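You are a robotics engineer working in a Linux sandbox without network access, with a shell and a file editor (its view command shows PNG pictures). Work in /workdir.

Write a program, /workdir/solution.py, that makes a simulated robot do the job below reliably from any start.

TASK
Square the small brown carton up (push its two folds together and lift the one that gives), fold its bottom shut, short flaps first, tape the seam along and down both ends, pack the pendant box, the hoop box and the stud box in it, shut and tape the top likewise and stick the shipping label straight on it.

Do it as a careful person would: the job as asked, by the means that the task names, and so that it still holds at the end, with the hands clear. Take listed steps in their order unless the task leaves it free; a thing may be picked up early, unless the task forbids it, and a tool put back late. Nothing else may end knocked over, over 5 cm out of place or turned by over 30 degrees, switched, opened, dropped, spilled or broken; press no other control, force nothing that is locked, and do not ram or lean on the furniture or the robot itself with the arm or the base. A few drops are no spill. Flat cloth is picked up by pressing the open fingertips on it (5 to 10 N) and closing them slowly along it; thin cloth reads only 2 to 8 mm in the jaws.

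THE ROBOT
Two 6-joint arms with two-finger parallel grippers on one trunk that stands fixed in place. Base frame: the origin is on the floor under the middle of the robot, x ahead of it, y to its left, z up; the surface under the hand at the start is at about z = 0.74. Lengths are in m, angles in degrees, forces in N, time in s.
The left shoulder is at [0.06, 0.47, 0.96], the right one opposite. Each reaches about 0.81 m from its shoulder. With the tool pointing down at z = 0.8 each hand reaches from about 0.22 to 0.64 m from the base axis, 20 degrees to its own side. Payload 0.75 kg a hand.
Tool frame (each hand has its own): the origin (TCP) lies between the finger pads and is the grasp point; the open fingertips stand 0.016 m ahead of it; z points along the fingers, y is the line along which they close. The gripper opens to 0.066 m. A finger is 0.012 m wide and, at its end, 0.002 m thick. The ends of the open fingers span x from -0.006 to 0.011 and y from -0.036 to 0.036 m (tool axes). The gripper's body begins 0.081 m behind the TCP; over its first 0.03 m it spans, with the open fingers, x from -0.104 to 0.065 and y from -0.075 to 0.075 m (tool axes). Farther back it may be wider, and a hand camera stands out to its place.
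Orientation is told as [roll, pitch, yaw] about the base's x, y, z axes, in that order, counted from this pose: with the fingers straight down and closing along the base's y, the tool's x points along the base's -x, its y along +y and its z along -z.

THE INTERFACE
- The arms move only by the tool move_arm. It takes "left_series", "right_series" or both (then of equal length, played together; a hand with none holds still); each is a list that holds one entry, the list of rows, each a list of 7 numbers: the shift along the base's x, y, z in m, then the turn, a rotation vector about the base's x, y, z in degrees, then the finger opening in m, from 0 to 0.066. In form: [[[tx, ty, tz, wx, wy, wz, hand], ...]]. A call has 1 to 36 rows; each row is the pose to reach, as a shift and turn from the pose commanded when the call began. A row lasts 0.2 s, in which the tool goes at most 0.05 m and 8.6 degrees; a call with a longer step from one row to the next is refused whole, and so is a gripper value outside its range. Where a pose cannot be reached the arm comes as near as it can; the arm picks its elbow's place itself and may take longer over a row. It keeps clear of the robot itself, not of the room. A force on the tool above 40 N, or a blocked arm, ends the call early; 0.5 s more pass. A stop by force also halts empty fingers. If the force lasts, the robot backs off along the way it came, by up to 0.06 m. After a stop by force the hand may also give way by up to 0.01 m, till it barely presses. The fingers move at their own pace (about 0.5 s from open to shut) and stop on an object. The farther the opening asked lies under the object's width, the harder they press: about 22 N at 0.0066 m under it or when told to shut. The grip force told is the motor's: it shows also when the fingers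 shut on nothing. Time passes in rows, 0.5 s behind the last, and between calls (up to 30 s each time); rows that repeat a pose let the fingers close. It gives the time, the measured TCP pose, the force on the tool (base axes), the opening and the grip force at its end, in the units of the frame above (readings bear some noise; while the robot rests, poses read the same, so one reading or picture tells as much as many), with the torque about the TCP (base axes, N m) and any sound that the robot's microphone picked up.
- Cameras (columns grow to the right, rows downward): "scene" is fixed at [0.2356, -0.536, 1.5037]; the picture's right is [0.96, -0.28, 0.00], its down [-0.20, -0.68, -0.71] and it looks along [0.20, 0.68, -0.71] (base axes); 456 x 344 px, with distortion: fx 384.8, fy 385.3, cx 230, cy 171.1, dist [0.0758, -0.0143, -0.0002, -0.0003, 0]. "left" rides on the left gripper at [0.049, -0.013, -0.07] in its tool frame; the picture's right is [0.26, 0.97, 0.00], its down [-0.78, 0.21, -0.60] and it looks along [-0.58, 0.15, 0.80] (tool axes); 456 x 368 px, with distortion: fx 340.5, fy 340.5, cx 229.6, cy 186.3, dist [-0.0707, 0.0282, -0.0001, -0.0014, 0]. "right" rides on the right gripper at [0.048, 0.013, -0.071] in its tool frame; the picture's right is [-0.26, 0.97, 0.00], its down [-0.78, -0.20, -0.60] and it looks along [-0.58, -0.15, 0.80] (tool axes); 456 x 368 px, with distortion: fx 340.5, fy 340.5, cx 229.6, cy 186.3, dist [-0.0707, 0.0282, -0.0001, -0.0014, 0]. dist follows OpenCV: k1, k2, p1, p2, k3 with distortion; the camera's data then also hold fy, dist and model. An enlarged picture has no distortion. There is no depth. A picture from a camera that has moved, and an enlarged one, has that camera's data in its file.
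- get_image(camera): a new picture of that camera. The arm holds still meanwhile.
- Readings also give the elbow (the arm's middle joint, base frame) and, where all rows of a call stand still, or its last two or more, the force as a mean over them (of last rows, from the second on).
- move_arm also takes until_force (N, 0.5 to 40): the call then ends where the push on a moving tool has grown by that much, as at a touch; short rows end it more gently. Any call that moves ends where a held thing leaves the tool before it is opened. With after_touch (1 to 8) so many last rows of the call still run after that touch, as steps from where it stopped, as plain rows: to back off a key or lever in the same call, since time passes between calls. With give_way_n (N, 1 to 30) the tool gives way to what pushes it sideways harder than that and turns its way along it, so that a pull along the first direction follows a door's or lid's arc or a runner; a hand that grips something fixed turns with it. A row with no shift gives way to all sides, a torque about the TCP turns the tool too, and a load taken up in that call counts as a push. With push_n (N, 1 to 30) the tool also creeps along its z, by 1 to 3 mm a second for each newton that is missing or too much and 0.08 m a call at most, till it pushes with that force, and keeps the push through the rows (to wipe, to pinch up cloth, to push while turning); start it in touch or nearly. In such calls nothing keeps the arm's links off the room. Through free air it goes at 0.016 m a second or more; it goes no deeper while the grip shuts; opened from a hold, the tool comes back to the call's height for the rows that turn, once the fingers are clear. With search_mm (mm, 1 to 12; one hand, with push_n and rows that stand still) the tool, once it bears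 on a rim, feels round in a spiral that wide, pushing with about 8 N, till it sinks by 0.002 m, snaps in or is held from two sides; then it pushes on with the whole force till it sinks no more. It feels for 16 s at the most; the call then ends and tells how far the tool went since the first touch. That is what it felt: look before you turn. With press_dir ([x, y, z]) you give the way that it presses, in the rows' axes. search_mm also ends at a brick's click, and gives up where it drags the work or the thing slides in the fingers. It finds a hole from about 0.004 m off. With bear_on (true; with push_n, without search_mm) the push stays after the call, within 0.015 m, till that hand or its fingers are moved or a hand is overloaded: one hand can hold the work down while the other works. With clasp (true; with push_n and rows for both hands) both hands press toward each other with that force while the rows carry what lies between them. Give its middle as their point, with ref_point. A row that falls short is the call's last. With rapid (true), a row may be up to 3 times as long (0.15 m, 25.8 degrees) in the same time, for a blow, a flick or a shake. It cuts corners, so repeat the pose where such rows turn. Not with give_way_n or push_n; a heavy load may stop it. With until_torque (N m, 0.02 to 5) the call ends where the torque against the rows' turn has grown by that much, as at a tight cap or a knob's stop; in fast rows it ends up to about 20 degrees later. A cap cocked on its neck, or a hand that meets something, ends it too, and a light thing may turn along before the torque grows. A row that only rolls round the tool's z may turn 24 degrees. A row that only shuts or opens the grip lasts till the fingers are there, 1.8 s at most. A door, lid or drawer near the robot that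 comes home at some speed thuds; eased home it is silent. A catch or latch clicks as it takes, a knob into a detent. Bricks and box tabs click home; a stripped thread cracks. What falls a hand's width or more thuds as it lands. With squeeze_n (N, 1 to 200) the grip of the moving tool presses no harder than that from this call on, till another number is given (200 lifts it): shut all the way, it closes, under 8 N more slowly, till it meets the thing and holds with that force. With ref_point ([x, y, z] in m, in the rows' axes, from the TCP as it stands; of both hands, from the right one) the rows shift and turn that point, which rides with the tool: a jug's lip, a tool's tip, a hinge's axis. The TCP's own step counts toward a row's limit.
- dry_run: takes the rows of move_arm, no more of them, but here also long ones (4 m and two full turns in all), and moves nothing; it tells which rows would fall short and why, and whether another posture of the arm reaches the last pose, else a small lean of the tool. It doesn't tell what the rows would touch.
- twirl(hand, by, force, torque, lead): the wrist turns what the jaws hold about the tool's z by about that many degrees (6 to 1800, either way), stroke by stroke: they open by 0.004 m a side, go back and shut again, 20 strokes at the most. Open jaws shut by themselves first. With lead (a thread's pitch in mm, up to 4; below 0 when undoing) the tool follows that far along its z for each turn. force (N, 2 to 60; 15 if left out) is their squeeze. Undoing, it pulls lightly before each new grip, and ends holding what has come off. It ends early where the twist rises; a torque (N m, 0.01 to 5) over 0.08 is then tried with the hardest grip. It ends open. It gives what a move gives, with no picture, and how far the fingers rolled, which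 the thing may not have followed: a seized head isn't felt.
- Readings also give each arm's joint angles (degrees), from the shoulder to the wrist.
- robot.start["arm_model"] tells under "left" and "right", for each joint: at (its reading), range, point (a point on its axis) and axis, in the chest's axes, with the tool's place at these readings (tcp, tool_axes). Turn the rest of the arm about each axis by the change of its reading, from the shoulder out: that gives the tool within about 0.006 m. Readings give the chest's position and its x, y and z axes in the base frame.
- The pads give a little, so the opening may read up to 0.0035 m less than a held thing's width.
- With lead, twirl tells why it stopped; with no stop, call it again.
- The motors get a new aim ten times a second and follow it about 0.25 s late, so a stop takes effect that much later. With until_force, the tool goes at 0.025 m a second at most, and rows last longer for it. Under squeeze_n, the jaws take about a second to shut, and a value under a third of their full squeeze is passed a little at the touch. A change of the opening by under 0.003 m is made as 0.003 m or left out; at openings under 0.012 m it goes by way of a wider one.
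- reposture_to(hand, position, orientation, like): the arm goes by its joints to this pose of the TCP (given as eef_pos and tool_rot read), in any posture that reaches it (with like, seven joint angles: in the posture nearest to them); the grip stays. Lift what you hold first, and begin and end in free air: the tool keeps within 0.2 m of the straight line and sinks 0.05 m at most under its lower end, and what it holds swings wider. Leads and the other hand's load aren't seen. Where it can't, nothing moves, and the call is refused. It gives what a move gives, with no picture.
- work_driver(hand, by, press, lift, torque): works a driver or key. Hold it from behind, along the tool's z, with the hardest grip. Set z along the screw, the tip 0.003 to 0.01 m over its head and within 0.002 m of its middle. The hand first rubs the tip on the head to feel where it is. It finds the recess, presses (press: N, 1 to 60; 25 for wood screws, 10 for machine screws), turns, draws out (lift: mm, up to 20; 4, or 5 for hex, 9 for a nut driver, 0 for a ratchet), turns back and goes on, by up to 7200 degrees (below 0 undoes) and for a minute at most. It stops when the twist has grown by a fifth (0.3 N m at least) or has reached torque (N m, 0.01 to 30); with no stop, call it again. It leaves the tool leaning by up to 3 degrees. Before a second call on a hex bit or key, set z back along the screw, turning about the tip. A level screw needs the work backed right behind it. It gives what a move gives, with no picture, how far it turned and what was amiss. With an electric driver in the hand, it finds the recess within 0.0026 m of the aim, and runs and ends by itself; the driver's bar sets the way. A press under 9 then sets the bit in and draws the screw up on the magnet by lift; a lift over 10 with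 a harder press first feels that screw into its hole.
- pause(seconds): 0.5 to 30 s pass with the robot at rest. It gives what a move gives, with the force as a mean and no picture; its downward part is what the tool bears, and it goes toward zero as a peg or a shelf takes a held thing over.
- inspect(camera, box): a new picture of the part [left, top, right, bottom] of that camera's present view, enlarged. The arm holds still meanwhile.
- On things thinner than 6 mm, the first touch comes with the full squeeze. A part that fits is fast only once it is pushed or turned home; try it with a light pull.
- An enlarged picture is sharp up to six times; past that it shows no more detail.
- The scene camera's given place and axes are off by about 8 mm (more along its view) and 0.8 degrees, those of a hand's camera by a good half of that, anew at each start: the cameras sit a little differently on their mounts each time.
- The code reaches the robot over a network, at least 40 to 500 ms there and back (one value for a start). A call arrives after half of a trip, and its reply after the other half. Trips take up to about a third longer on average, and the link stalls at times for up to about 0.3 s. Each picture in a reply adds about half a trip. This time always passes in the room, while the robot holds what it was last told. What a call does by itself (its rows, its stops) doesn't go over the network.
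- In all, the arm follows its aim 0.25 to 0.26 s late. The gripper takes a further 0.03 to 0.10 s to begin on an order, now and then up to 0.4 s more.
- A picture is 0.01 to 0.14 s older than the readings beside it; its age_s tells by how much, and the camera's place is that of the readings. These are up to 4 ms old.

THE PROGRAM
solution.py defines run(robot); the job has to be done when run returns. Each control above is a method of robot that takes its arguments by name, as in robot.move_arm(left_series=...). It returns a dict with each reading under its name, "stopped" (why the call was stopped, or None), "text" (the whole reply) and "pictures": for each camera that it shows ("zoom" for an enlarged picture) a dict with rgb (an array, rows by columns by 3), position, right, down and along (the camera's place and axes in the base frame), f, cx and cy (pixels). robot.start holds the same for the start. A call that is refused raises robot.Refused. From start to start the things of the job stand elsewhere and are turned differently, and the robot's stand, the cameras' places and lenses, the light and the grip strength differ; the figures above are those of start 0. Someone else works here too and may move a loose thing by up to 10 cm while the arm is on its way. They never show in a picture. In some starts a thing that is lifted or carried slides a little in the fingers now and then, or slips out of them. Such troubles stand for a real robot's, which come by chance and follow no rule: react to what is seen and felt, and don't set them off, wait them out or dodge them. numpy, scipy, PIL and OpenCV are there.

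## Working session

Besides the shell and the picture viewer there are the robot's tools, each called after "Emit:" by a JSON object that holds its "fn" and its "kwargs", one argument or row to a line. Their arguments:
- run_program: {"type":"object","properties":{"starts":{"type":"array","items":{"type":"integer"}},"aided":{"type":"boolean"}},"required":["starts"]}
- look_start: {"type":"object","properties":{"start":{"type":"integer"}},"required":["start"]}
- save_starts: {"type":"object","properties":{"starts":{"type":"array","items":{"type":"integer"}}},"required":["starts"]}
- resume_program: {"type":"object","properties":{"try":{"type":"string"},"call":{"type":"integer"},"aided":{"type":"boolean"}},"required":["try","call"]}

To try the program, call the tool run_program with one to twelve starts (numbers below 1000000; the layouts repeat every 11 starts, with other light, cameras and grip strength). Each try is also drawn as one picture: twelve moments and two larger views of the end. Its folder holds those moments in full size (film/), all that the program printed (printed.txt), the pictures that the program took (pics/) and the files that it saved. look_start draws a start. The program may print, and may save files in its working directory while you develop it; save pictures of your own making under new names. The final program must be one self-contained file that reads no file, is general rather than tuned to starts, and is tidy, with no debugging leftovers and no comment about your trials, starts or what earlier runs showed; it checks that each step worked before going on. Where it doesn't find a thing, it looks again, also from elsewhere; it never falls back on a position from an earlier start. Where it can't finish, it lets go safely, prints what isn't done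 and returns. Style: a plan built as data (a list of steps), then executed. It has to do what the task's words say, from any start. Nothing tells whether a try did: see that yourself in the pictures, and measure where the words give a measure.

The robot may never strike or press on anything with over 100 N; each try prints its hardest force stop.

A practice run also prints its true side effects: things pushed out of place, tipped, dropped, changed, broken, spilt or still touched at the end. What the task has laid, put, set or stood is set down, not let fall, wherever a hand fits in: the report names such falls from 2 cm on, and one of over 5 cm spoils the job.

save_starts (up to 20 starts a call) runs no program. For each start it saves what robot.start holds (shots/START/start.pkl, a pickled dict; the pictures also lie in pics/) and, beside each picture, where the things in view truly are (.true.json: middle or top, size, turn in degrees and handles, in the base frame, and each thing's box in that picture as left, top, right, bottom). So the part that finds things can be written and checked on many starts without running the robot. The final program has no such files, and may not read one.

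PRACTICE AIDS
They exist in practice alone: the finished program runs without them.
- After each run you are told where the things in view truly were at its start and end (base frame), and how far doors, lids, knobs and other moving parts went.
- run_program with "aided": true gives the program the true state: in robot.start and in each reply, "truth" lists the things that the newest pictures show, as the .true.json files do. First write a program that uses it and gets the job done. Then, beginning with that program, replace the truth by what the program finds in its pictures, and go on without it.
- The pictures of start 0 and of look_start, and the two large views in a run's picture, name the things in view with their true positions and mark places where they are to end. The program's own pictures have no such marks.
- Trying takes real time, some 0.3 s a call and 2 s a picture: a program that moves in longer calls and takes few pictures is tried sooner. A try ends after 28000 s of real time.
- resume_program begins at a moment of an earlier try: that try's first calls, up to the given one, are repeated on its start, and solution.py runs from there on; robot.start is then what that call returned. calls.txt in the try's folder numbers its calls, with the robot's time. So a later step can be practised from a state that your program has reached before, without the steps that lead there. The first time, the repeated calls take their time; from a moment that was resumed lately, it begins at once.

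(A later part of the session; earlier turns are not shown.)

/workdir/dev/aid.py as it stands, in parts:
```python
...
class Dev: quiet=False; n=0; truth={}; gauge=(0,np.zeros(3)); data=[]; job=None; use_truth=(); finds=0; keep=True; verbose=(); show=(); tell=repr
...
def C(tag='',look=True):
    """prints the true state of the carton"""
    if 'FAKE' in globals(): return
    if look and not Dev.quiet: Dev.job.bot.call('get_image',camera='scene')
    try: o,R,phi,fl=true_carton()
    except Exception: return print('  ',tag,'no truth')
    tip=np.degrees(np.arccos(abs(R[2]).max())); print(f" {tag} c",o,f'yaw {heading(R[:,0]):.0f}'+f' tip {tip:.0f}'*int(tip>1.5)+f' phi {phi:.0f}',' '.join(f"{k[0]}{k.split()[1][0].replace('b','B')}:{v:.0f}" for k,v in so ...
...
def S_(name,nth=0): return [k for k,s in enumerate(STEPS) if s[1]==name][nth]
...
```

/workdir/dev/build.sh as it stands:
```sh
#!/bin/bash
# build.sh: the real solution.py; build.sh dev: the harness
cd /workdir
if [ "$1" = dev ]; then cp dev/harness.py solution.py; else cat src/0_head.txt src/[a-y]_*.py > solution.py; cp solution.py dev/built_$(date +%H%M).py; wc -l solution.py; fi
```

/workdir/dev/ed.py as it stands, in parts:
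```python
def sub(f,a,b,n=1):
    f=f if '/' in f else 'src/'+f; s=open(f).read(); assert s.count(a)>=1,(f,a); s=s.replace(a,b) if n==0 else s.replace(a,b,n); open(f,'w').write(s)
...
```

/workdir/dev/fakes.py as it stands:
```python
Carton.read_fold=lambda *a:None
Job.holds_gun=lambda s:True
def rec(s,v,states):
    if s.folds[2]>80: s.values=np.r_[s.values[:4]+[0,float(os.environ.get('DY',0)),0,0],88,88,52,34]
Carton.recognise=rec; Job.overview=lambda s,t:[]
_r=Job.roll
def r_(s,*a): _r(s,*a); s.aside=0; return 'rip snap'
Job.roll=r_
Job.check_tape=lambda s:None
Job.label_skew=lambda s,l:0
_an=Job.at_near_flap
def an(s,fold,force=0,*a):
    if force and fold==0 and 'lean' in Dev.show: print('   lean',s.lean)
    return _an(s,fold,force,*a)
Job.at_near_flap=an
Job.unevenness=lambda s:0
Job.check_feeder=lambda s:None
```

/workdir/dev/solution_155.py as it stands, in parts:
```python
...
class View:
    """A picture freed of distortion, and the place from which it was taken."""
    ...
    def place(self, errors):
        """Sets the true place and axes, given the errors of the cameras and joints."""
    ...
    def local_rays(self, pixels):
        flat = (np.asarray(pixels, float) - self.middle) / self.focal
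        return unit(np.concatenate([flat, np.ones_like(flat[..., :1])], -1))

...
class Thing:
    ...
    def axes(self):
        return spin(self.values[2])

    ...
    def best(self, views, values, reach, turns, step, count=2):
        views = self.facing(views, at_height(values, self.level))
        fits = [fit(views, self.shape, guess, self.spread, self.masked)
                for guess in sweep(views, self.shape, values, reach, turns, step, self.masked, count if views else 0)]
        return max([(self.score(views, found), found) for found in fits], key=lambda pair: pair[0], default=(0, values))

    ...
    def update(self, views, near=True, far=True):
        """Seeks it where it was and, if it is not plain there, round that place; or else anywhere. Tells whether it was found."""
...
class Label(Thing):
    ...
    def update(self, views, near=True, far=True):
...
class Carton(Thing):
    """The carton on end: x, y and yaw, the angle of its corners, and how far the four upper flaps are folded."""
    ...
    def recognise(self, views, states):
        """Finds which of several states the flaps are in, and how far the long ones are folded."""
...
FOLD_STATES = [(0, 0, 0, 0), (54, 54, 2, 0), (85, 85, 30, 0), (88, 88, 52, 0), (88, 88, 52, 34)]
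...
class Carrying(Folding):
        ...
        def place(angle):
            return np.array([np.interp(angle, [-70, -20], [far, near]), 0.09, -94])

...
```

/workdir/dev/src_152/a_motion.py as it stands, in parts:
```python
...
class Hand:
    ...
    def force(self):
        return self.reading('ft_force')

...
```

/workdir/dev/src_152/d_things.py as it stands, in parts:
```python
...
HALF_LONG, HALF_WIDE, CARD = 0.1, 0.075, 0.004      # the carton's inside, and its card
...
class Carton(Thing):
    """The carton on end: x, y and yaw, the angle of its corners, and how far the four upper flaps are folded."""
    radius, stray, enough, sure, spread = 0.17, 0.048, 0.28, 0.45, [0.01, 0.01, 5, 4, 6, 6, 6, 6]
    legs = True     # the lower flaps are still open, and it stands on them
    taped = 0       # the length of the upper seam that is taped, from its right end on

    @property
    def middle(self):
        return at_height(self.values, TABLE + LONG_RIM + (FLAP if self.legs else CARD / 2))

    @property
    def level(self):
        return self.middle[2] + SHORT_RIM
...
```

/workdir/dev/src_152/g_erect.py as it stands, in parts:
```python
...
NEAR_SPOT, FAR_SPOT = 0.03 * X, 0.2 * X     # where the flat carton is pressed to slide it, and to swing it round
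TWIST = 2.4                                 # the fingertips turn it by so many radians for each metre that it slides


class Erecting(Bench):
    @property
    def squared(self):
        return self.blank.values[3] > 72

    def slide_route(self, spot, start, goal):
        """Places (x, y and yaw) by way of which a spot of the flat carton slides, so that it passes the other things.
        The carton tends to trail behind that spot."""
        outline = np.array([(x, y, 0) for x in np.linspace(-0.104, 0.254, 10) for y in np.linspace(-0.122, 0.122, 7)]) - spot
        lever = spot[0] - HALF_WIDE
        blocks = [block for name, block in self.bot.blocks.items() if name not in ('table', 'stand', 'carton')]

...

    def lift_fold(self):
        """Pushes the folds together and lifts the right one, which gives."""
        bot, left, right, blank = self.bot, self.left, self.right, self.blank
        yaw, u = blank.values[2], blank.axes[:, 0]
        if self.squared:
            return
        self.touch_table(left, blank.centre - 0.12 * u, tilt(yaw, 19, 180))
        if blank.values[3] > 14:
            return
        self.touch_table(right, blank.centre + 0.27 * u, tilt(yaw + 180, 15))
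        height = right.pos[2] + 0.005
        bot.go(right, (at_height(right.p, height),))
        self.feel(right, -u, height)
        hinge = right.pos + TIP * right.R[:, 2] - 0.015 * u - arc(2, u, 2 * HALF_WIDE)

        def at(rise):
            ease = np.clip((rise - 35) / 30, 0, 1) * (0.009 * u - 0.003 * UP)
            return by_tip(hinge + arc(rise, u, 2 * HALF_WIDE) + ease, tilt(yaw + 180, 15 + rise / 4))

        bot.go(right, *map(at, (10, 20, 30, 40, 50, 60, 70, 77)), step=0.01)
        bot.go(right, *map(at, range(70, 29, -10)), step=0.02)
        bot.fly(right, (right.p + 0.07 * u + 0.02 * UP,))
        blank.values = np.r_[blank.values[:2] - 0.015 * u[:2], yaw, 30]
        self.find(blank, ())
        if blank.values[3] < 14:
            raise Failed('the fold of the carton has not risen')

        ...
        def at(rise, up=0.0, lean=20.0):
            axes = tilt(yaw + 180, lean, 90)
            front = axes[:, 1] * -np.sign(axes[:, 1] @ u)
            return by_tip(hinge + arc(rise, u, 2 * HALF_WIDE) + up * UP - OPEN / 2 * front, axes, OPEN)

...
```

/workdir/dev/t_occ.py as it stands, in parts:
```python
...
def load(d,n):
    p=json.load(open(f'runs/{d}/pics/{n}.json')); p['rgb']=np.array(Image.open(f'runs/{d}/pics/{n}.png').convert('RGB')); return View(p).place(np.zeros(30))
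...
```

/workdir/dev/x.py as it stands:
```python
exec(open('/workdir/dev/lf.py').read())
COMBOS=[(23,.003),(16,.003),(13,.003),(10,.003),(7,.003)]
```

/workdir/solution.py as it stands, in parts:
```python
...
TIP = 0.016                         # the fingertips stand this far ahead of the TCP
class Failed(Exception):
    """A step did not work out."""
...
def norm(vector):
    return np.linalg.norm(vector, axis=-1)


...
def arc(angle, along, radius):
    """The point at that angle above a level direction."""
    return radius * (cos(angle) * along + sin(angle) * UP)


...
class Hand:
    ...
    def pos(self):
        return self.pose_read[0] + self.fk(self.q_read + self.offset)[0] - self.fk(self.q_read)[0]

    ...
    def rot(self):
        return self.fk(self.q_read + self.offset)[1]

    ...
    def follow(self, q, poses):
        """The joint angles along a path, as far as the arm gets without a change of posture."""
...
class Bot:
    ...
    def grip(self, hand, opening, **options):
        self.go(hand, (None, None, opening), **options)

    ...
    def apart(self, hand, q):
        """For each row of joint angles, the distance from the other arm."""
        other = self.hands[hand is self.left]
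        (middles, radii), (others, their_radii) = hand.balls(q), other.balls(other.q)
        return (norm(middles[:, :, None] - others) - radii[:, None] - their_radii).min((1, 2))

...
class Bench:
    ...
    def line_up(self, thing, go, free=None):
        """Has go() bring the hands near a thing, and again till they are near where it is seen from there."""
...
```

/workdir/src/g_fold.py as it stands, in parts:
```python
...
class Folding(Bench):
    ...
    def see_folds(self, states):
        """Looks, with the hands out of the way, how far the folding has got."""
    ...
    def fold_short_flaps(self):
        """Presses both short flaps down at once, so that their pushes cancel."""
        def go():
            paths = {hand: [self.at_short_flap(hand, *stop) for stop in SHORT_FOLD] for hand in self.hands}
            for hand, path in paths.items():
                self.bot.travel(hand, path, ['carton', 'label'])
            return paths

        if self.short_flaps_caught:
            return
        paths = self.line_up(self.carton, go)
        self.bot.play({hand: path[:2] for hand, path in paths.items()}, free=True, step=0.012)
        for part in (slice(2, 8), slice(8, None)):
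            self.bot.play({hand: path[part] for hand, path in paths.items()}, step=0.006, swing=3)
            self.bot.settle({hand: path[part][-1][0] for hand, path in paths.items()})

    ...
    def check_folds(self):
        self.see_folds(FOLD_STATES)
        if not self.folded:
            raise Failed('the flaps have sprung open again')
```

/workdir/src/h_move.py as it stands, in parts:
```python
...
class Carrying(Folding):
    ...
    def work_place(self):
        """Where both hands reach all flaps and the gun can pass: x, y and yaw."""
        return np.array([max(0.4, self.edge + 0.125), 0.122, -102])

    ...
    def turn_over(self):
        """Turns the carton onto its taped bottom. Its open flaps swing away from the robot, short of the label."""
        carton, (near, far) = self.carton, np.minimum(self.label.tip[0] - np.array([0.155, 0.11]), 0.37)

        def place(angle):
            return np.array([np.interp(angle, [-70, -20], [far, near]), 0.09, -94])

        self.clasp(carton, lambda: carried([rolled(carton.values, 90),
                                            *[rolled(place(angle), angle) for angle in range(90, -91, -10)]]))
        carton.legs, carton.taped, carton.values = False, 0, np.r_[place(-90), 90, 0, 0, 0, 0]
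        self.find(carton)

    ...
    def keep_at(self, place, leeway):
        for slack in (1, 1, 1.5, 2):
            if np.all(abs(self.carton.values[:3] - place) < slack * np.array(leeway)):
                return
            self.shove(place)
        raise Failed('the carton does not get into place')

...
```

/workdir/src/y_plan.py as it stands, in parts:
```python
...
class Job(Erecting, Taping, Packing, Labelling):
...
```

View /workdir/pics/m.png

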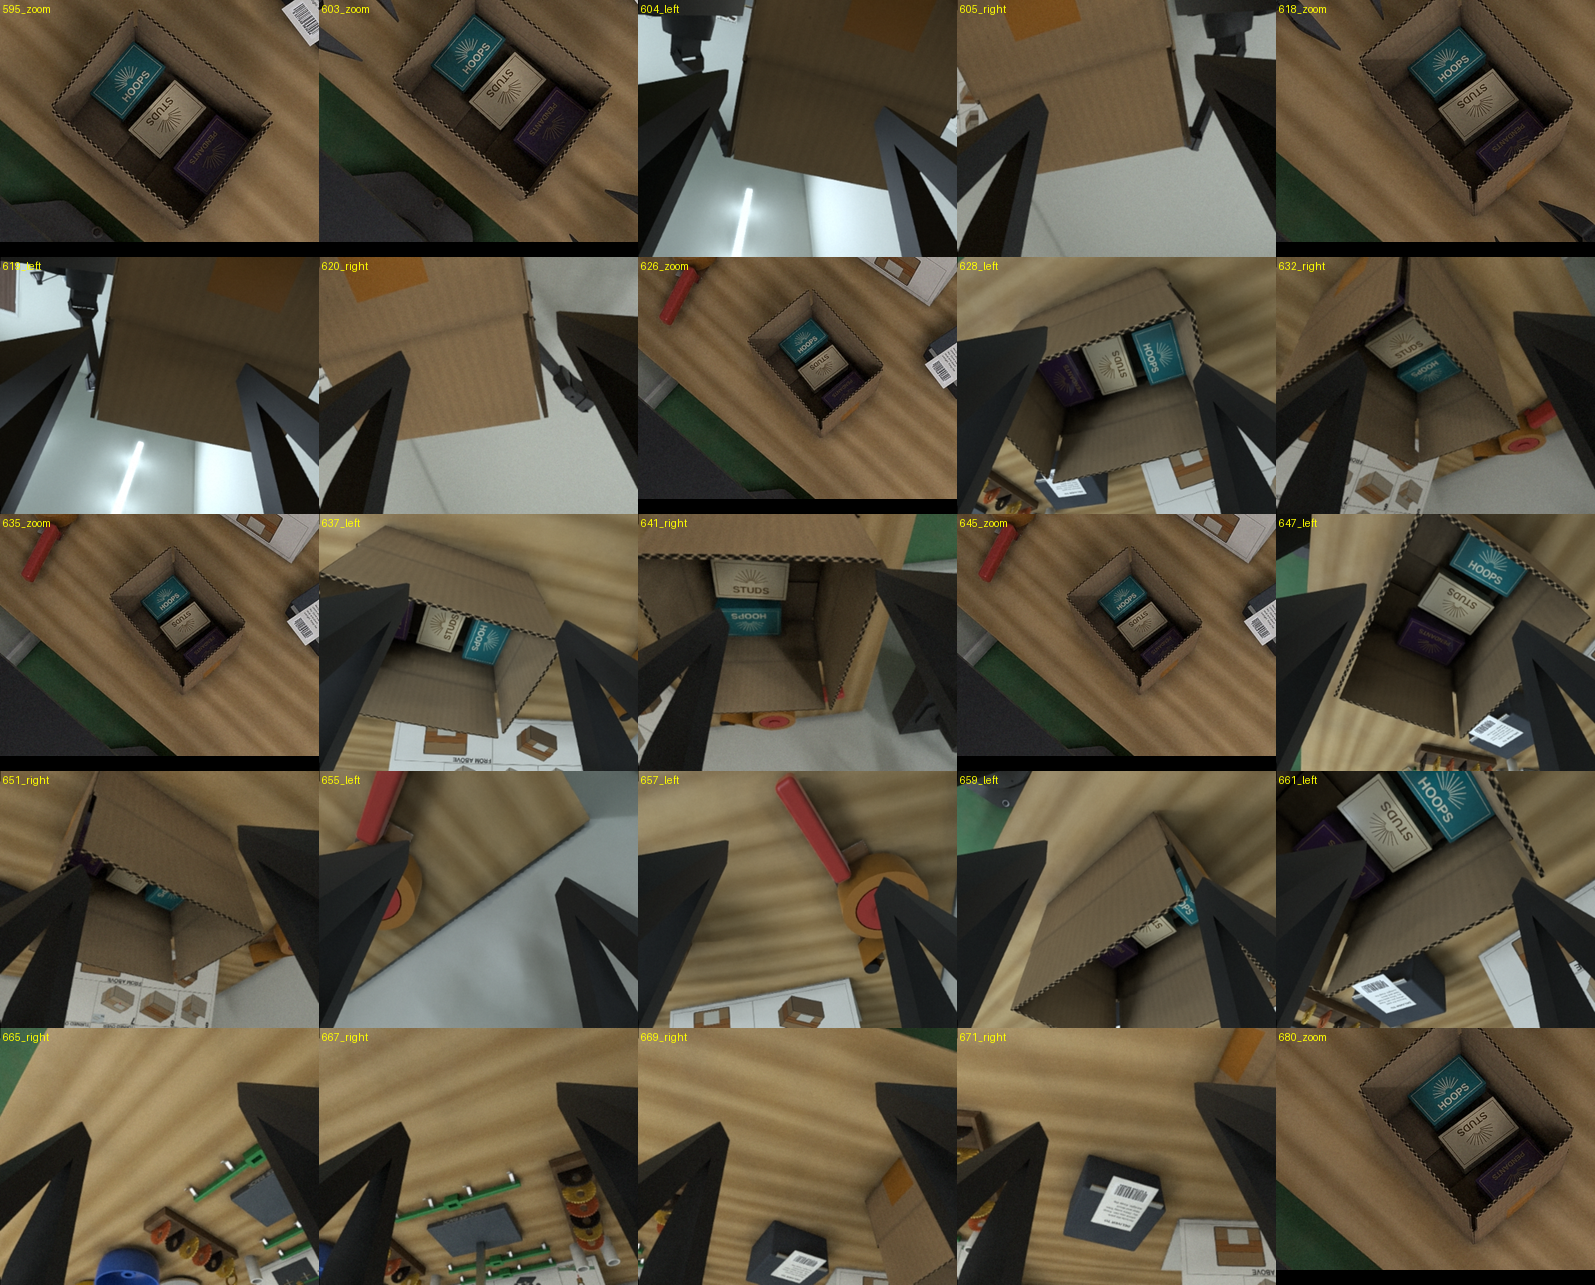

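```bash
cd /workdir && sed -n '/^class View/,/^def /p' src/b_sight.py | head -90; sed -n '/^class Eyes/,/def calibrate/p' src/b_sight.py; sed -n '/^def trace/,/^def sweep/p' src/c_fit.py; cat runs/156_start1073/pics/595_zoom.json
```

```text
class View:
    """A picture freed of distortion, and the place from which it was taken."""

    def __init__(self, picture, hand=None):
        self.hand, self.q = hand, hand and hand.q_read
        self.focal = np.array([picture['f'], picture.get('fy', picture['f'])])
        self.middle = np.array([picture['cx'], picture['cy']])
        self.told = np.array(picture['position']), frame(picture['along'], np.array(picture['right']))
        self.rgb = np.ascontiguousarray(picture['rgb'])
        self.size = self.rgb.shape[1::-1]
        if 'dist' in picture:
            matrix = np.r_[np.c_[np.diag(self.focal), self.middle], [UP]]
            maps = cv2.initUndistortRectifyMap(matrix, np.array(picture['dist']), None, matrix, self.size, cv2.CV_32F)
            self.rgb = cv2.remap(self.rgb, *maps, cv2.INTER_CUBIC, borderMode=cv2.BORDER_REPLICATE)

    def place(self, errors):
        """Sets the true place and axes, given the errors of the cameras and joints."""
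        eye, axes = self.told
        if self.hand is None:
            self.eye, self.axes = eye + errors[:3], turn(errors[3:6]) @ axes
        else:
            own = errors[6:18] if self.hand.sign > 0 else errors[18:]
            (p, told), (true_p, true) = self.hand.fk(self.q), self.hand.fk(self.q + own[:6])
            self.eye = true_p + true @ (told.T @ (eye - p) + own[6:9])
            self.axes = true @ turn(own[9:]) @ told.T @ axes
        return self

    def project(self, points):
        local = (points - self.eye) @ self.axes
        return local[..., :2] / np.maximum(local[..., 2:], 0.01) * self.focal + self.middle

    def shows(self, pixels, border=3):
        return np.all((pixels > border) & (pixels < np.subtract(self.size, border + 1)), -1)

    def local_rays(self, pixels):
        flat = (np.asarray(pixels, float) - self.middle) / self.focal
        return unit(np.concatenate([flat, np.ones_like(flat[..., :1])], -1))

    def pixel_size(self, points):
        return norm(points - self.eye) / self.focal[0]

    def tones(self):
        """Lightness, redness and yellowness, as logarithms so that the light's strength drops out."""
        r, g, b = np.log(cv2.GaussianBlur(self.rgb.astype(np.float32), (0, 0), 0.9) + 10).transpose(2, 0, 1)
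        return np.dstack([(r + g + b) / 3, r - g, g - b])

    def slopes(self):
        """The change of the tones along columns and rows, in units of a plain edge."""
        slopes = np.stack([cv2.Sobel(self.tones * np.float32([1, 2, 1.3]), cv2.CV_32F, 1 - k, k) / 8 for k in (0, 1)], 2)
        return slopes / max(0.018, 2.5 * np.median(np.sqrt((slopes ** 2).sum((2, 3)))))

    def hues(self):
        """The tones set so that the wood has its known hue, which frees them of the camera's colour cast."""
        tones = self.tones[::3, ::3].reshape(-1, 3)
        wooden = (abs(tones[:, 1] - WOOD[1]) < 0.2) & (abs(tones[:, 2] - WOOD[2]) < 0.26) & (tones[:, 0] > 3.9)
        hues = self.tones - np.float32(np.median(tones[wooden], 0) - WOOD if wooden.sum() > 200 else (4.7, 0, 0))
        hues[..., 1:] /= np.maximum(norm(hues[..., 1:]) / 0.5, 1)[..., None]
        return hues

    def arms(self):
        """Where the picture is grey and not bright over some width, as the robot is."""
        dull = (norm(self.hues[..., 1:]) < 0.24) & (self.hues[..., 0] < 0.1)
        return cv2.dilate(cv2.morphologyEx(dull.astype(np.uint8), cv2.MORPH_OPEN, np.ones((7, 7))), np.ones((7, 7))) > 0

    def unprinted(self):
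        """The same view with fine dark print wiped off."""
        view = copy.copy(self)
        view.rgb = cv2.morphologyEx(self.rgb, cv2.MORPH_CLOSE, cv2.getStructuringElement(cv2.MORPH_ELLIPSE, (9, 9)))
        for name in ('tones', 'slopes', 'hues'):
            view.__dict__.pop(name, None)
        return view

    def cover(self, middles, radii):
        """Counts balls as part of the arms."""
        for middle, radius in zip(middles, radii):
            if (middle - self.eye) @ self.axes[:, 2] > radius:
                centre, size = self.project(middle).astype(int).tolist(), int(radius / self.pixel_size(middle))
                self.arms = cv2.circle(self.arms.astype(np.uint8), centre, size, 1, -1) > 0

    def at(self, image, pixels):
        column, row = np.clip(np.rint(pixels), 0, np.subtract(self.size, 1)).astype(int).T
        return image[row.T, column.T]


def features(view):
class Eyes:
    """Takes pictures and knows the errors of the cameras and joints."""

    def __init__(self, bot):
        self.bot, self.errors = bot, np.zeros(len(ERRORS))
        self.whole = self.look()

    def look(self, hand=None):
        camera = hand.side if hand else 'scene'
        return View(self.bot.call('get_image', camera=camera)['pictures'][camera], hand).place(self.errors)

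    def zoom(self, point, radius):
        """An enlarged scene picture of what lies round a point, or None if that is out of its sight."""
        middle = self.whole.project(point)
        half = radius * self.whole.focal[0] / norm(point - self.whole.eye) * np.array([1.15, 0.87])
        if not self.whole.shows(middle, -0.3 * half[1]):
            return None
        middle = np.clip(middle, half, self.whole.size - half)
        box = [int(edge) for edge in (*np.maximum(middle - half, 0), *(middle + half))]
        return View(self.bot.call('inspect', camera='scene', box=box)['pictures']['zoom']).place(self.errors)

    def calibrate(self, views):
def trace(view, solids, reach, masked, only=None, spacing=0.007):
    """Seeks the picture's edges beside those of the solids. Gives the edge points, their pixels, the directions
    across, how far off (in m) the picture's edges lie, and how plain they are."""
    corners, edges = corners_of(solids), Edges(solids, view.eye, spacing, only)
    pixels = view.project(edges.points(corners))
    edges.keep(view.shows(pixels) & ~(masked & view.at(view.arms, pixels)))
    points, across = edges.points(corners), edges.across(view, corners)
    pixels, size = view.project(points), view.pixel_size(points)
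    if not len(points):
        return edges, pixels, across, size, size
    steps = np.linspace(-1, 1, 21)
    offsets = np.maximum(reach / size, 1.5)[:, None] * steps
    probes = (pixels[:, None] + offsets[..., None] * across[:, None]).astype(np.float32)
    slopes = np.stack([cv2.remap(view.slopes[:, :, k], probes, None, cv2.INTER_LINEAR) for k in (0, 1)], 2)
    strength = contrast(slopes, across[:, None]) * ~(masked & view.at(view.arms, probes))
    peak = (strength >= np.roll(strength, 1, 1)) & (strength > np.roll(strength, -1, 1)) & (abs(steps) < 1)
    plain = np.tanh(strength.clip(0)) * peak
    best = np.arange(len(points)), (plain * (1 - 0.6 * steps ** 2)).argmax(1)
    return edges, pixels, across, offsets[best] * size, plain[best]


def fit(views, shape, values, spread, masked=True, reaches=(0.008, 0.006, 0.004, 0.003, 0.002, 0.002)):
    """Draws the shape's edges onto those of the pictures. The values keep within about their spread of the first."""
    first = values = np.array(values, float)
    free = np.diag(spread)[np.flatnonzero(spread)]
    for reach in reaches:
        solids, moved = shape(values), np.array([corners_of(shape(values + step / 100)) for step in free])
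        matrix, pull = np.eye(len(free)), free @ (first - values) / (free ** 2).sum(1)
        for view in views:
            edges, pixels, across, off, plain = trace(view, solids, reach, masked)
            size = view.pixel_size(edges.points(corners_of(solids)))
            slope = np.array([((view.project(edges.points(c)) - pixels) * across).sum(1) * size * 100 for c in moved])
            weight = plain ** 2 / (1 + (2.5 * off / reach) ** 2) / 0.003 ** 2
            matrix, pull = matrix + slope * weight @ slope.T, pull + slope * weight @ off
        values = values + np.linalg.solve(matrix, pull) @ free
    return values


def agreement(views, solids, masked=True, only=None, reach=0.0015):
    """The share of the solids' visible edges that the pictures show."""
    plain = np.concatenate([trace(view, solids, reach, masked, only)[4] for view in views])
    return plain.sum() / (len(plain) + 5)


def sweep(views, shape, values, reach, turns, step, masked=True, count=3):
{"position": [0.2281, -0.0937, 1.7883], "right": [0.6409, -0.7676, 0.0], "down": [-0.7446, -0.6217, -0.2428], "along": [0.1864, 0.1556, -0.9701], "f": 1124.3, "cx": 193.1, "cy": 87.7, "age_s": 0.12}
```

```bash
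cd /workdir && cat > dev/rec.py <<'E'
import sys,json,glob,numpy as np
from PIL import Image
np.set_printoptions(precision=3,suppress=True,linewidth=190)
exec(open('/workdir/dev/solution_155.py').read())
def V(f):
    p=json.load(open(f+'.json')); p['rgb']=np.array(Image.open(f+'.png').convert('RGB')); return View(p).place(np.zeros(30))
def centre_of(v,z):
    r=v.axes@v.local_rays(np.array(v.size)/2); return v.eye+r*(z-v.eye[2])/r[2]
if __name__=='__main__':
    d='runs/156_start1073/pics/'
    K=Carton('carton'); K.legs=False
    for n in sorted(int(f.split('/')[-1].split('_')[0]) for f in glob.glob(d+'*_zoom.png')):
        if 490<n<700: print(n,centre_of(V(f'{d}{n}_zoom'),K.level))
    v=V(d+'595_zoom'); c=centre_of(v,K.level)
    for dx in (0,0.004):
      for phi in (90,):
        K.values=np.r_[c[:2]+dx,-90,phi,0,0,0,0]
        for folds in FOLD_STATES:
            s,x=K.best([v],np.r_[K.values[:4],folds],K.stray,np.arange(-9,10,3.),K.stray/8); print(folds,'%.2f'%s,x)
        K.recognise([v],FOLD_STATES); print(K.values,K.update([v]),K.quality,K.values)
E
python3 dev/rec.py
```

```text
496 [ 0.371 -0.009  0.829]
502 [ 0.321 -0.449  0.829]
533 [ 0.371 -0.009  0.829]
539 [ 0.323 -0.356  0.829]
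569 [ 0.373 -0.012  0.829]
575 [ 0.325 -0.548  0.829]
595 [ 0.373 -0.012  0.829]
603 [ 0.329 -0.014  0.829]
618 [0.402 0.137 0.829]
626 [0.404 0.134 0.829]
635 [0.404 0.134 0.829]
645 [0.404 0.134 0.829]
680 [0.402 0.137 0.829]
687 [0.446 0.126 0.829]
(0, 0, 0, 0) 0.45 [  0.375  -0.018 -89.516  89.276  -2.869   1.855  -3.286   2.88 ]
(54, 54, 2, 0) 0.46 [  0.376  -0.017 -89.792  89.998  53.479  50.239  -2.974   3.2  ]
(85, 85, 30, 0) 0.50 [  0.327  -0.018 -90.178  89.828  81.761  85.134  34.334  -4.558]
(88, 88, 52, 0) 0.47 [  0.35   -0.017 -92.946  90.357  82.965  87.934  53.345   1.633]
(88, 88, 52, 34) 0.46 [  0.386  -0.018 -89.427  90.283  87.939  88.933  50.899  34.46 ]
[  0.327  -0.018 -90.178  89.828  81.761  85.134  35.     60.   ] True 0.4255508010225244 [  0.327  -0.021 -89.87   90.009  82.094  85.154  35.383  61.143]
(0, 0, 0, 0) 0.53 [  0.37   -0.014 -89.62   90.619  -0.524   0.779   0.188  -0.717]
(54, 54, 2, 0) 0.44 [  0.371  -0.018 -89.358  89.281  55.828  50.85    0.541  -0.551]
(85, 85, 30, 0) 0.49 [  0.327  -0.018 -90.21   89.915  81.366  85.134  34.279  -2.293]
(88, 88, 52, 0) 0.40 [  0.371  -0.018 -89.54   89.448  84.82   88.308  54.552   0.022]
(88, 88, 52, 34) 0.46 [  0.385  -0.019 -89.728  89.724  85.177  88.542  52.034  36.531]
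[  0.37   -0.014 -89.62   90.619  -0.524   0.779   0.188  -0.717] True 0.5463343799115984 [  0.369  -0.014 -90.084  90.938  -0.332   0.889   1.105  -1.669]
```

```bash
cd /workdir && sed -n 1,135p src/i_tape.py; sed -n '/def lay_gun/,$p' src/i_tape.py
```

```text
# ---------------------------------------------------------------- taping

PINCH = HANDLE + [0.01, 0, -0.013]      # where the fingertips hold the gun
NOSE = np.array([0.12, -0.06, -0.027])  # the corner on which it pivots as it is lifted
HANG = 50                               # it turns in the fingers till its handle rests on the gripper, at this lean
GUN_GRIPS = list(itertools.product((12, 6, 18), (0, 6, -6, 12, -12)))     # the hand's lean and swing
GRIP_STIFFNESS = 0.14                   # N m for each degree that the gun bends in the fingers
RADIUS = 0.0125                         # of the roller
ROLL_FORCES = 12, 15                    # with which it is pressed on the seam: at first, and once that has left it bare
DRIFT = 0.008                           # it moves so far toward the robot as the soft arm presses it on
WALL = HALF_LONG + CARD + RADIUS
GIVE = 0.006                            # the gun gives by so much in the fingers at a light touch
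WALL_AIM = {1: -0.001, -1: 0.006}       # across the seam, where it is set on the right and left walls, for it drifts there too
GUN_BALLS = np.array([(0, 0, 0, .06), (.06, -.04, 0, .032), (.105, -.057, -.014, .019), (.105, -.057, .014, .019),
                      *[(x, -.027, 0, .018) for x in (-.08, -.11, -.14, -.172)]])


class Taping(Folding):
    gun_home = None         # where the gun lay at first, and how it was taken up there
    hold = None             # the pose, force and point with which the right hand bears on the carton
    error = np.zeros(3)     # where the roller seems to be, less where its touches show it to be
    aside = 0               # how far across the seam it is aimed, so as to run on the seam
    roll_force = ROLL_FORCES[0]

    def gun_route(self, values, lean, swing):
        """From above the handle, to the grip, and up with the gun."""
        flat, axes = spin(values[2] + swing), tilt(values[2] + swing, lean, 180)
        nose = at_height(values, GUN_LEVEL) + spin(values[2]) @ PINCH + flat @ (NOSE - PINCH)
        arch = [by_tip(nose + flat @ pitch(rise) @ (PINCH - NOSE), axes) for rise in np.linspace(0, HANG - lean, 4)]
        return [(arch[0][0] + 0.06 * UP, axes, 0.05), *arch, (arch[-1][0] + 0.03 * UP, axes)]

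    def holds_gun(self):
        return 0.015 < self.left.width < 0.03

    def take_gun(self):
        bot, left = self.bot, self.left
        self.park(self.right)
        _, poses = self.approach(self.gun, lambda _, *grip: self.gun_route(self.gun.values, *grip),
                                 [(left, *grip) for grip in GUN_GRIPS], ['table'])
        bot.fly(left, (poses[1][0] + 0.03 * UP,), step=0.015)
        bot.settle({left: left.p})
        bot.go(left, poses[1], step=0.008)
        bot.grip(left, 0, squeeze_n=12)
        bot.go(left, *poses[2:], step=0.012)
        bot.grip(left, 0, squeeze_n=200)
        self.gun_home = self.gun_home or (self.gun.values, poses, left.q)
        left.taken = self.gun_home[1:]
        if not self.holds_gun():
            raise Failed('the tape gun is not in the hand')
        del bot.blocks['tape gun']
        self.hold_gun(PINCH - TIP * tilt(0, HANG, 180)[:, 2], tilt(0, HANG, 180))

    def hold_gun(self, place, axes):
        """Notes the pose of the tool in the axes of the gun."""
        self.gun_grip, self.left.load = (place, axes), np.c_[(GUN_BALLS[:, :3] - place) @ axes, GUN_BALLS[:, 3]]

    def held_gun(self):
        """The hub and the axes of the gun in the hand."""
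        axes = self.left.rot @ self.gun_grip[1].T
        return self.left.pos - axes @ self.gun_grip[0], axes

    def sight_gun(self, views, spread):
        """Sees how the gun sits in the fingers. The spread is that of its shift and turn about the grip."""
        left, (hub, axes) = self.left, self.held_gun()

        def pose(values):
            turned = axes @ turn(values[3:])
            return hub + axes @ (PINCH + values[:3]) - turned @ PINCH, turned

        def shape(values):
            return placed(GUN, *pose(values))

        guesses = [np.multiply(spread, [shift, 0, shift, 0, swing, 0]) for shift in (-1.4, 0, 1.4)
                   for swing in np.linspace(-1.5, 1.5, 5)]
        fits = [fit(views, shape, fit(views, shape, guess, spread), spread) for guess in guesses]
        hub, axes = pose(max(fits, key=lambda values: agreement(views, shape(values)) - norm(values / spread) / 100))
        self.hold_gun((left.pos - hub) @ axes, axes.T @ left.rot)

    def roller(self):
        """Where the roller is: along the seam, across it and above the top."""
        hub, axes = self.held_gun()
        return (hub + axes @ ROLLER - self.on_carton(0, 0, 1.5 * CARD)) @ self.carton.axes - self.error

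    def at_roller(self, u, z, lean, inward=0.0, down=0.0):
        """The pose that has the roller so far along the seam and above the top, the handle leaning ahead (more, where the arm
        would else be stretched), and the roller pushing toward the left and down with those forces."""
        along = self.carton.axes[:, 0]
        roller = self.on_carton(u + self.error[0], self.aside, z + self.error[2] + 1.5 * CARD)
        force = -inward * along - down * UP
        for more in range(0, 21, 2):
            axes = frame(-self.carton.axes[:, 1], sin(lean + more) * along - cos(lean + more) * UP)
            axes = axes @ spin(np.cross(axes @ (ROLLER - PINCH), force) @ axes[:, 2] / GRIP_STIFFNESS)
            pose = self.left.pressing((roller + axes @ (self.gun_grip[0] - ROLLER), axes @ self.gun_grip[1]), force, roller)
            if any(q[2] > 36 for q in self.left.postures(*pose)):
                break
        return pose

    @property
    def tab(self):
        """How far the tape goes down the ends: on the top seam, till it meets that of the bottom."""
        return 0.052 if self.carton.legs else 0.044

    def raise_gun(self):
        """Brings the gun upright to the carton's right end, and has all three cameras look at it there."""
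        self.aside, self.error, self.hold = 0, np.zeros(3), None
        self.bot.travel(self.left, [self.at_roller(0.14, 0, 10), self.at_roller(0.135, -self.tab, 8)], ['carton'])
        self.sight_gun([self.eyes.look(self.left)], [0.008, 0.002, 0.002, 3, 5, 4])
        hub = self.held_gun()[0]
        views = [self.eyes.zoom(hub, 0.16)]
        if self.peer(self.right, hub - 0.04 * UP, 25, (40, 30, 50)):
            views.append(self.eyes.look(self.right))
        self.sight_gun([view for view in views if view], [0.003, 0.002, 0.005, 2, 4, 1])
        self.park(self.right)
        self.bot.fly(self.left, self.at_roller(0.15, 0.04, 10), step=0.015)

    def press_top(self, u, stops):
        """The right finger comes down on the top through stops (across, up and lean) and bears on it beside the seam.
        The gripper's body passes close by the near rim, so where the hand does not get down it tries again less far in."""
        bot, right = self.bot, self.right

        def route(hand, swing):
            return [flank(self.on_carton(u, n - back, z), self.carton.values[2] + 90 + swing, lean, 0)
                    for n, z, lean in (*stops, (0.018, 0.006, 66))]

        for force, back in ((20, 0), (16, 0.005), (12, 0.009)):
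            bent = [(right, swing) for swing in range(10, 41, 2)
                    if any(q[2] > 36 for q in right.postures(*route(right, swing)[-1][:2]))]
            poses = route(*self.choose(route, bent, ['carton']) or (right, 40))
            bot.travel(right, poses, ['carton'])
            bot.fly(right, poses[1], step=0.015)
            bot.settle({right: right.p})
            self.hold = poses[-1], -force * UP, self.on_carton(u, 0.018 - back, 0.006)
            with contextlib.suppress(Failed):
    def lay_gun(self):
        """Lays the gun down where it was, nose first. Whether it lies right is seen later."""
        try:
            self.put_back(self.left)
            self.park()
        except Failed as trouble:
            print(f'lay_gun: {trouble}')
            self.let_go()

    def check_tape(self):
        """Looks whether the seam is covered from edge to edge: the tape has more colour than the card beside it."""
        views = self.overview(self.carton)
        self.carton.update(views, far=False)
        points = np.array([[self.on_carton(u, n, 1.5 * CARD) for u in np.linspace(-0.094, 0.094, 25)]
                           for n in (-0.05, -0.01, 0.01, 0.05)])
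        taped = bare = 0
        for view in views:
            pixels = view.project(points)
            shown = (view.shows(pixels) & ~view.at(view.arms, pixels)).all(0)
            gain = [-0.5, 0.5, 0.5, -0.5] @ view.at(view.tones, pixels)[..., 1:].sum(-1)
            taped, bare = taped | shown & (gain > 0.2), bare | shown & (abs(gain) < 0.12)
        if np.any(bare & ~taped):
            self.roll_force = ROLL_FORCES[1]
            raise Failed('a part of the seam is bare')

    def restore_gun(self):
        """Sees that the gun lies where it was, and lays it down anew if not."""
        self.find(self.gun)
        if np.any(abs(self.gun.values - self.gun_home[0]) > [0.03, 0.03, 20]):
            self.take_gun()
            self.lay_gun()
            raise Failed('the tape gun did not lie where it was')
```

```bash
cd /workdir && python3 - <<'E'
import sys,glob
sys.argv=['x']; exec(open('dev/rec.py').read().split("if __name__")[0])
import json
for s in (1076,1075):
    d=f'runs/156_start{s}/pics/'; out=[]
    for n in sorted(int(f.split('/')[-1].split('_')[0]) for f in glob.glob(d+'*_zoom.png')):
        c=centre_of(V(f'{d}{n}_zoom'),0.79)
        if c[1]>0.36: out.append(f'{n}:{c[0]:.3f},{c[1]:.3f}')
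    print(s,*out)
E
```

```text
Traceback (most recent call last):
  File "<stdin>", line 7, in <module>
  File "<string>", line 6, in V
FileNotFoundError: [Errno 2] No such file or directory: 'runs/156_start1076/pics/8_zoom.json'
```

```bash
cd /workdir && python3 - <<'E'
import sys,glob
sys.argv=['x']; exec(open('dev/rec.py').read().split("if __name__")[0])
for s in (1076,1075):
    d=f'runs/156_start{s}/pics/'; out=[]
    for f in sorted(glob.glob(d+'*_zoom.png'),key=lambda f:int(f.split('/')[-1].split('_')[0])):
        c=centre_of(V(f[:-4]),0.79)
        if c[1]>0.36: out.append(f'{f.split("/")[-1][:-9]}:{c[0]:.3f},{c[1]:.3f}')
    print(s,*out)
E
sed -n '/^class Gun/,/^class Blank/p' src/d_things.py
```

```text
1076 010:0.413,0.376 401:0.475,0.579 420:0.474,0.576 424:0.498,0.541 511:0.498,0.541 760:0.511,0.544 850:0.512,0.540
1075 010:0.413,0.389 401:0.478,0.631 483:0.478,0.631 745:0.492,0.631 832:0.491,0.629
class Gun(Thing):
    level, hue, patch, radius, turns = GUN_LEVEL + 0.026, RED, (0.024, 0.024), 0.17, np.arange(-180, 180, 5.0)

    def shape(self, values):
        return placed(GUN, at_height(values, GUN_LEVEL), spin(values[2]))


class Blank(Thing):
```

```bash
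cd /workdir && cp -r src dev/src_155 && python3 - <<'E'
exec(open('dev/ed.py').read())
f='src/g_erect.py'
sub(f,'''TWIST = 2.4                                 # the fingertips turn it by so many radians for each metre that it slides
''','''TWIST = 2.4                                 # the fingertips turn it by so many radians for each metre that it slides
FOLD_LEVELS = 0.007, 0.0085, 0.0055         # heights at which the fingertips try to meet the right fold between its two layers
''')
sub(f,'''class Erecting(Bench):
    @property''','''class Erecting(Bench):
    lifts = 0       # how often the fold has been tried

    @property''')
sub(f,'''    def lift_fold(self):
        """Pushes the folds together and lifts the right one, which gives."""''','''    def span(self):
        """How far the fingertips of the two hands are apart."""
        return norm(np.subtract(*[hand.pos + TIP * hand.rot[:, 2] for hand in self.hands]))

    def lift_fold(self):
        """Pushes the folds together and lifts the right one, which gives; the two folds then come nearer to each other."""''')
sub(f,'''        height = right.pos[2] + 0.005
''','''        height = right.pos[2] + FOLD_LEVELS[self.lifts % len(FOLD_LEVELS)]
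        self.lifts += 1
''')
sub(f,'''        hinge = right.pos + TIP * right.R[:, 2] - 0.015 * u - arc(2, u, 2 * HALF_WIDE)
''','''        hinge, flat = right.pos + TIP * right.R[:, 2] - 0.015 * u - arc(2, u, 2 * HALF_WIDE), self.span()
''')
sub(f,'''        bot.go(right, *map(at, (10, 20, 30, 40, 50, 60, 70, 77)), step=0.01)
''','''        bot.go(right, *map(at, (10, 20, 30, 40)), step=0.01)
        if self.span() > flat - 0.007:
            bot.go(right, *map(at, (30, 20, 10, 4)), (at(4)[0] + 0.04 * u,), step=0.02)
            raise Failed('the fold of the carton does not give')
        bot.go(right, *map(at, (50, 60, 70, 77)), step=0.01)
''')
sub('src/d_things.py','''    taped = 0       # the length''','''    bent = False    # the folding of the upper flaps has begun
    taped = 0       # the length''')
sub('src/g_fold.py','''        paths = self.line_up(self.carton, go)
''','''        paths = self.line_up(self.carton, go)
        self.carton.bent = True
''')
sub('src/h_move.py','''        carton.legs, carton.taped, carton.values = False, 0, np.r_[place(-90), 90, 0, 0, 0, 0]''',
'''        carton.legs, carton.bent, carton.taped, carton.values = False, False, 0, np.r_[place(-90), 90, 0, 0, 0, 0]''')
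sub('src/h_move.py','''        self.see_folds(FOLD_STATES)
        self.keep_at(self.work_place()''','''        self.see_folds(FOLD_STATES if self.carton.bent else FOLD_STATES[:1])
        self.keep_at(self.work_place()''')
sub('src/i_tape.py','''        bot.go(left, poses[1], step=0.008)
        bot.grip(left, 0, squeeze_n=12)''','''        bot.go(left, poses[1], step=0.008)
        self.gun_home = self.gun_home or (self.gun.values, poses, left.follow(left.q, poses[2:])[-1])
        bot.grip(left, 0, squeeze_n=12)''')
sub('src/i_tape.py','''        self.gun_home = self.gun_home or (self.gun.values, poses, left.q)
''','')
E
dev/build.sh; diff dev/solution_155.py solution.py; awk 'length>131' solution.py | wc -l; echo UNTIL=99 > dev/x.py; sed -n 60,100p dev/fake.py | cut -c1-260
```

```text
2428 solution.py
1028a1029
>     bent = False    # the folding of the upper flaps has begun
1450a1452
> FOLD_LEVELS = 0.007, 0.0085, 0.0055         # heights at which the fingertips try to meet the right fold between its two layers
1453a1456,1457
>     lifts = 0       # how often the fold has been tried
> 
1514a1519,1522
>     def span(self):
>         """How far the fingertips of the two hands are apart."""
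>         return norm(np.subtract(*[hand.pos + TIP * hand.rot[:, 2] for hand in self.hands]))
> 
1516c1524
<         """Pushes the folds together and lifts the right one, which gives."""
---
>         """Pushes the folds together and lifts the right one, which gives; the two folds then come nearer to each other."""
1525c1533,1534
<         height = right.pos[2] + 0.005
---
>         height = right.pos[2] + FOLD_LEVELS[self.lifts % len(FOLD_LEVELS)]
>         self.lifts += 1
1528c1537
<         hinge = right.pos + TIP * right.R[:, 2] - 0.015 * u - arc(2, u, 2 * HALF_WIDE)
---
>         hinge, flat = right.pos + TIP * right.R[:, 2] - 0.015 * u - arc(2, u, 2 * HALF_WIDE), self.span()
1534c1543,1547
<         bot.go(right, *map(at, (10, 20, 30, 40, 50, 60, 70, 77)), step=0.01)
---
>         bot.go(right, *map(at, (10, 20, 30, 40)), step=0.01)
>         if self.span() > flat - 0.007:
>             bot.go(right, *map(at, (30, 20, 10, 4)), (at(4)[0] + 0.04 * u,), step=0.02)
>             raise Failed('the fold of the carton does not give')
>         bot.go(right, *map(at, (50, 60, 70, 77)), step=0.01)
1652a1666
>         self.carton.bent = True
1822c1836
<         carton.legs, carton.taped, carton.values = False, 0, np.r_[place(-90), 90, 0, 0, 0, 0]
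---
>         carton.legs, carton.bent, carton.taped, carton.values = False, False, 0, np.r_[place(-90), 90, 0, 0, 0, 0]
1845c1859
<         self.see_folds(FOLD_STATES)
---
>         self.see_folds(FOLD_STATES if self.carton.bent else FOLD_STATES[:1])
1903a1918
>         self.gun_home = self.gun_home or (self.gun.values, poses, left.follow(left.q, poses[2:])[-1])
1907d1921
<         self.gun_home = self.gun_home or (self.gun.values, poses, left.q)
0
Thing.update=update; Eyes.calibrate=lambda s,v:None; likeness=lambda *a:0; table_edge=lambda w:EDGES[F.k]; bare_up_to=lambda w,n,*a:{0.5:0.59 if F.k==10 else .62,0.4:max(.44,EDGES[F.k]+.24)}[n]
_ro=Job.roller; Job.roller=lambda s:np.r_[_ro(s)[:2],RADIUS]
Bot.touch=lambda s,h,d,x:s.shift(h,0.012*d) or True; Job.feel=lambda s,h,d,z:s.bot.shift(h,0.03*d); Job.holds_box=lambda s,h:True
exec(open('/workdir/dev/fakes.py').read())
def mark(job,k):
    if F.low: print('  ',STEPS[k][1],{' '.join(a):round(1000*v) for a,v in F.low.items()})
    F.low={}
exec(open('/workdir/dev/x.py').read())
for k in sys.argv[1:]:
    t=time.time(); print('--',k,end=' '); F=Fake(int(k)); run(F); print('   calls',F.calls,'rows',F.rows,'pics',F.pics,'%.0fs'%(time.time()-t))
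```

```bash
cd /workdir && (timeout 280 python3 dev/fake.py 4 2>&1 | grep -E "END|--|STOP|RETRY|!|Error" | cut -c1-200); cat > dev/sp.py <<'E'
_sp=Job.span
def sp(s):
    r=_sp(s); C(f'span {1000*r:.1f} z {1000*(s.right.pos[2]-Dev.z0):.1f} F {s.right.force.round()}'); return r
Job.span=sp
_tt=Job.touch_table
def tt(s,h,*a): _tt(s,h,*a); Dev.z0=h.pos[2]
Job.touch_table=tt
E
cat > dev/x.py <<'E'
exec(open('/workdir/dev/sp.py').read())
UNTIL=S_('overbend'); FOLD_LEVELS=0.003,0.007,0.0085
E
dev/build.sh dev
```

```text
-- 4 edge 0.200 tip [0.542 0.067] leaflet 0.62 display 0.44
END t 0
```

Emit:
{"fn": "resume_program", "kwargs": {
  "try": "157_start1071",
  "call": 198,
  "aided": true
}}

```text
start 1071: the program ran to its end; ended at 514 s after 101 calls; force stops 0; side effects: none; picture: runs/161_start1071/film.png
truly, at the start (base frame, m): pendant box middle [0.44, 0.081, 0.757], turned 13.0 degrees; small brown carton inside top [0.391, 0.392, 0.818], turned -127.0 degrees; hoop box middle [0.287, -0.03, 0.757], turned 49.0 degrees; stud box middle [0.482, -0.109, 0.757], turned 145.0 degrees; shipping label middle [0.594, 0.053, 0.815], turned -101.0 degrees; small brown carton left bottom flap middle [0.374, 0.436, 0.748], turned to 0.0 degrees (shut 90.0, open 0.0); small brown carton front bottom flap middle [0.356, 0.418, 0.742], turned to 0.0 degrees (shut 90.0, open 0.0); small brown carton left wall middle [0.438, 0.388, 0.748], turned to 2.0 degrees (shut 90.0, open 0.0); small brown carton back bottom flap middle [0.266, 0.298, 0.751], turned to 0.0 degrees (shut 90.0, open 0.0); small brown carton left top flap middle [0.502, 0.341, 0.748], turned to 0.0 degrees (shut 90.0, open 0.0); small brown carton back wall middle [0.334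, 0.248, 0.751], turned to 178.0 degrees (shut 90.0, open 0.0); small brown carton front top flap middle [0.49, 0.318, 0.742], turned to 0.0 degrees (shut 90.0, open 0.0); small brown carton right wall middle [0.318, 0.228, 0.744], turned to 2.0 degrees (shut 90.0, open 0.0); red tape gun middle [0.404, 0.604, 0.769], turned 10.0 degrees; small brown carton back top flap middle [0.401, 0.198, 0.751], turned to 0.0 degrees (shut 90.0, open 0.0); black fan pendant middle [0.505, -0.215, 0.77], turned -90.0 degrees
truly, at the end (base frame, m): small brown carton middle [0.332, 0.096, 0.742], turned -93.0 degrees; pendant box middle [0.316, -0.382, 0.757], turned 90.0 degrees; small brown carton inside top [0.292, 0.099, 0.818], turned -93.0 degrees; shipping label middle [0.594, 0.053, 0.815], turned -101.0 degrees; small brown carton left wall middle [0.337, 0.187, 0.818], turned to 81.2 degrees (shut 90.0, open 0.0); small brown carton left top flap middle [0.417, 0.182, 0.818], turned to 0.0 degrees (shut 90.0, open 0.0); small brown carton left bottom flap middle [0.257, 0.191, 0.818], turned to 0.0 degrees (shut 90.0, open 0.0); small brown carton right wall middle [0.325, -0.017, 0.818], turned to 81.2 degrees (shut 90.0, open 0.0); small brown carton right bottom flap middle [0.245, -0.012, 0.817], turned to -0.0 degrees (shut 90.0, open 0.0); small brown carton right top flap middle [0.405, -0.021, 0.817], turned to -0.0 degrees (shut 90.0, open 0.0); small brown carton back wall middle [0.33, 0.074, 0.894], turned to 98.8 degrees (shut 90.0, open 0.0); small brown carton back top flap middle [0.414, 0.069, 0.894], turned to 0.0 degrees (shut 90.0, open 0.0); small brown carton back bottom flap middle [0.247, 0.078, 0.894], turned to 0.0 degrees (shut 90.0, open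 0.0); black fan pendant middle [0.505, -0.215, 0.77], turned -90.0 degrees; small brown carton front top flap middle [0.415, 0.092, 0.742], turned to 0.1 degrees (shut 90.0, open 0.0); red tape gun middle [0.404, 0.604, 0.769], turned 10.0 degrees
truly, parts that move: small brown carton left bottom flap turns from 90 (shut) to 0 (open) degrees: 0 at the start, 0 to 0 on the way, 0 at the end; small brown carton front bottom flap turns from 90 (shut) to 0 (open) degrees: 0 at the start, 0 to 0.1 on the way, 0.1 at the end; small brown carton left wall turns from 90 (shut) to 0 (open) degrees: 2 at the start, 2 to 135 on the way, 81.2 at the end; small brown carton back bottom flap turns from 90 (shut) to 0 (open) degrees: 0 at the start, 0 to 0 on the way, 0 at the end; small brown carton left top flap turns from 90 (shut) to 0 (open) degrees: 0 at the start, 0 to 0 on the way, 0 at the end; small brown carton back wall turns from 90 (shut) to 0 (open) degrees: 178 at the start, 45 to 178 on the way, 98.8 at the end; small brown carton front top flap turns from 90 (shut) to 0 (open) degrees: 0 at the start, 0 to 0.1 on the way, 0.1 at the end; small brown carton right wall turns from 90 (shut) to 0 (open) degrees: 2 at the start, 2 to 135 on the way, 81.2 at the end
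RETRY 232 ('lift_fold',) Failed('the fold of the carton does not give') g:101
END t 514
```

```bash
cd /workdir && cat runs/161_*/log.txt | cut -c1-200; cat > dev/x.py <<'E'
exec(open('/workdir/dev/sp.py').read())
UNTIL=S_('overbend')
E
```

```text
resumed 157_start1071/mark_03_ 0.03
 span 360.1 z 0.2 F [ -6. -14.   7.] c [ 0.313 -0.031  0.746] yaw -94 phi 2 
 span 358.3 z 86.3 F [ -4. -27.   2.] c [ 0.325 -0.016  0.79 ] yaw -93 tip 15 phi 2 
RETRY 232 ('lift_fold',) Failed('the fold of the carton does not give') g:101
  c [ 0.319 -0.025  0.746] yaw -95 phi 2 
  f22 carton s q0.57 [0.325 0.042] [-95, 2] err [3, -1, -1, 0] 2s
== 2 ('see_blank',) done: call 241 t 410 rss 115
== 3 ('slide_blank',) done: call 242 t 412 rss 115
 span 360.1 z 5.4 F [ -6. -11.   6.] c [ 0.315 -0.022  0.746] yaw -95 phi 2 
 span 339.0 z 97.2 F [  1. -10.   1.] c [ 0.321 -0.002  0.793] yaw -95 phi 41 
  f23 carton sr q0.48 [0.323 0.05 ] [-95, 30] err [-3, -4, 0, 4] 9s
== 4 ('lift_fold',) done: call 277 t 466 rss 157
  f24 carton s q0.71 [0.334 0.097] [-94, 81] err [2, 0, 0, -1] 5s
== 5 ('overbend',) done: call 299 t 514 rss 171
END t 514
```

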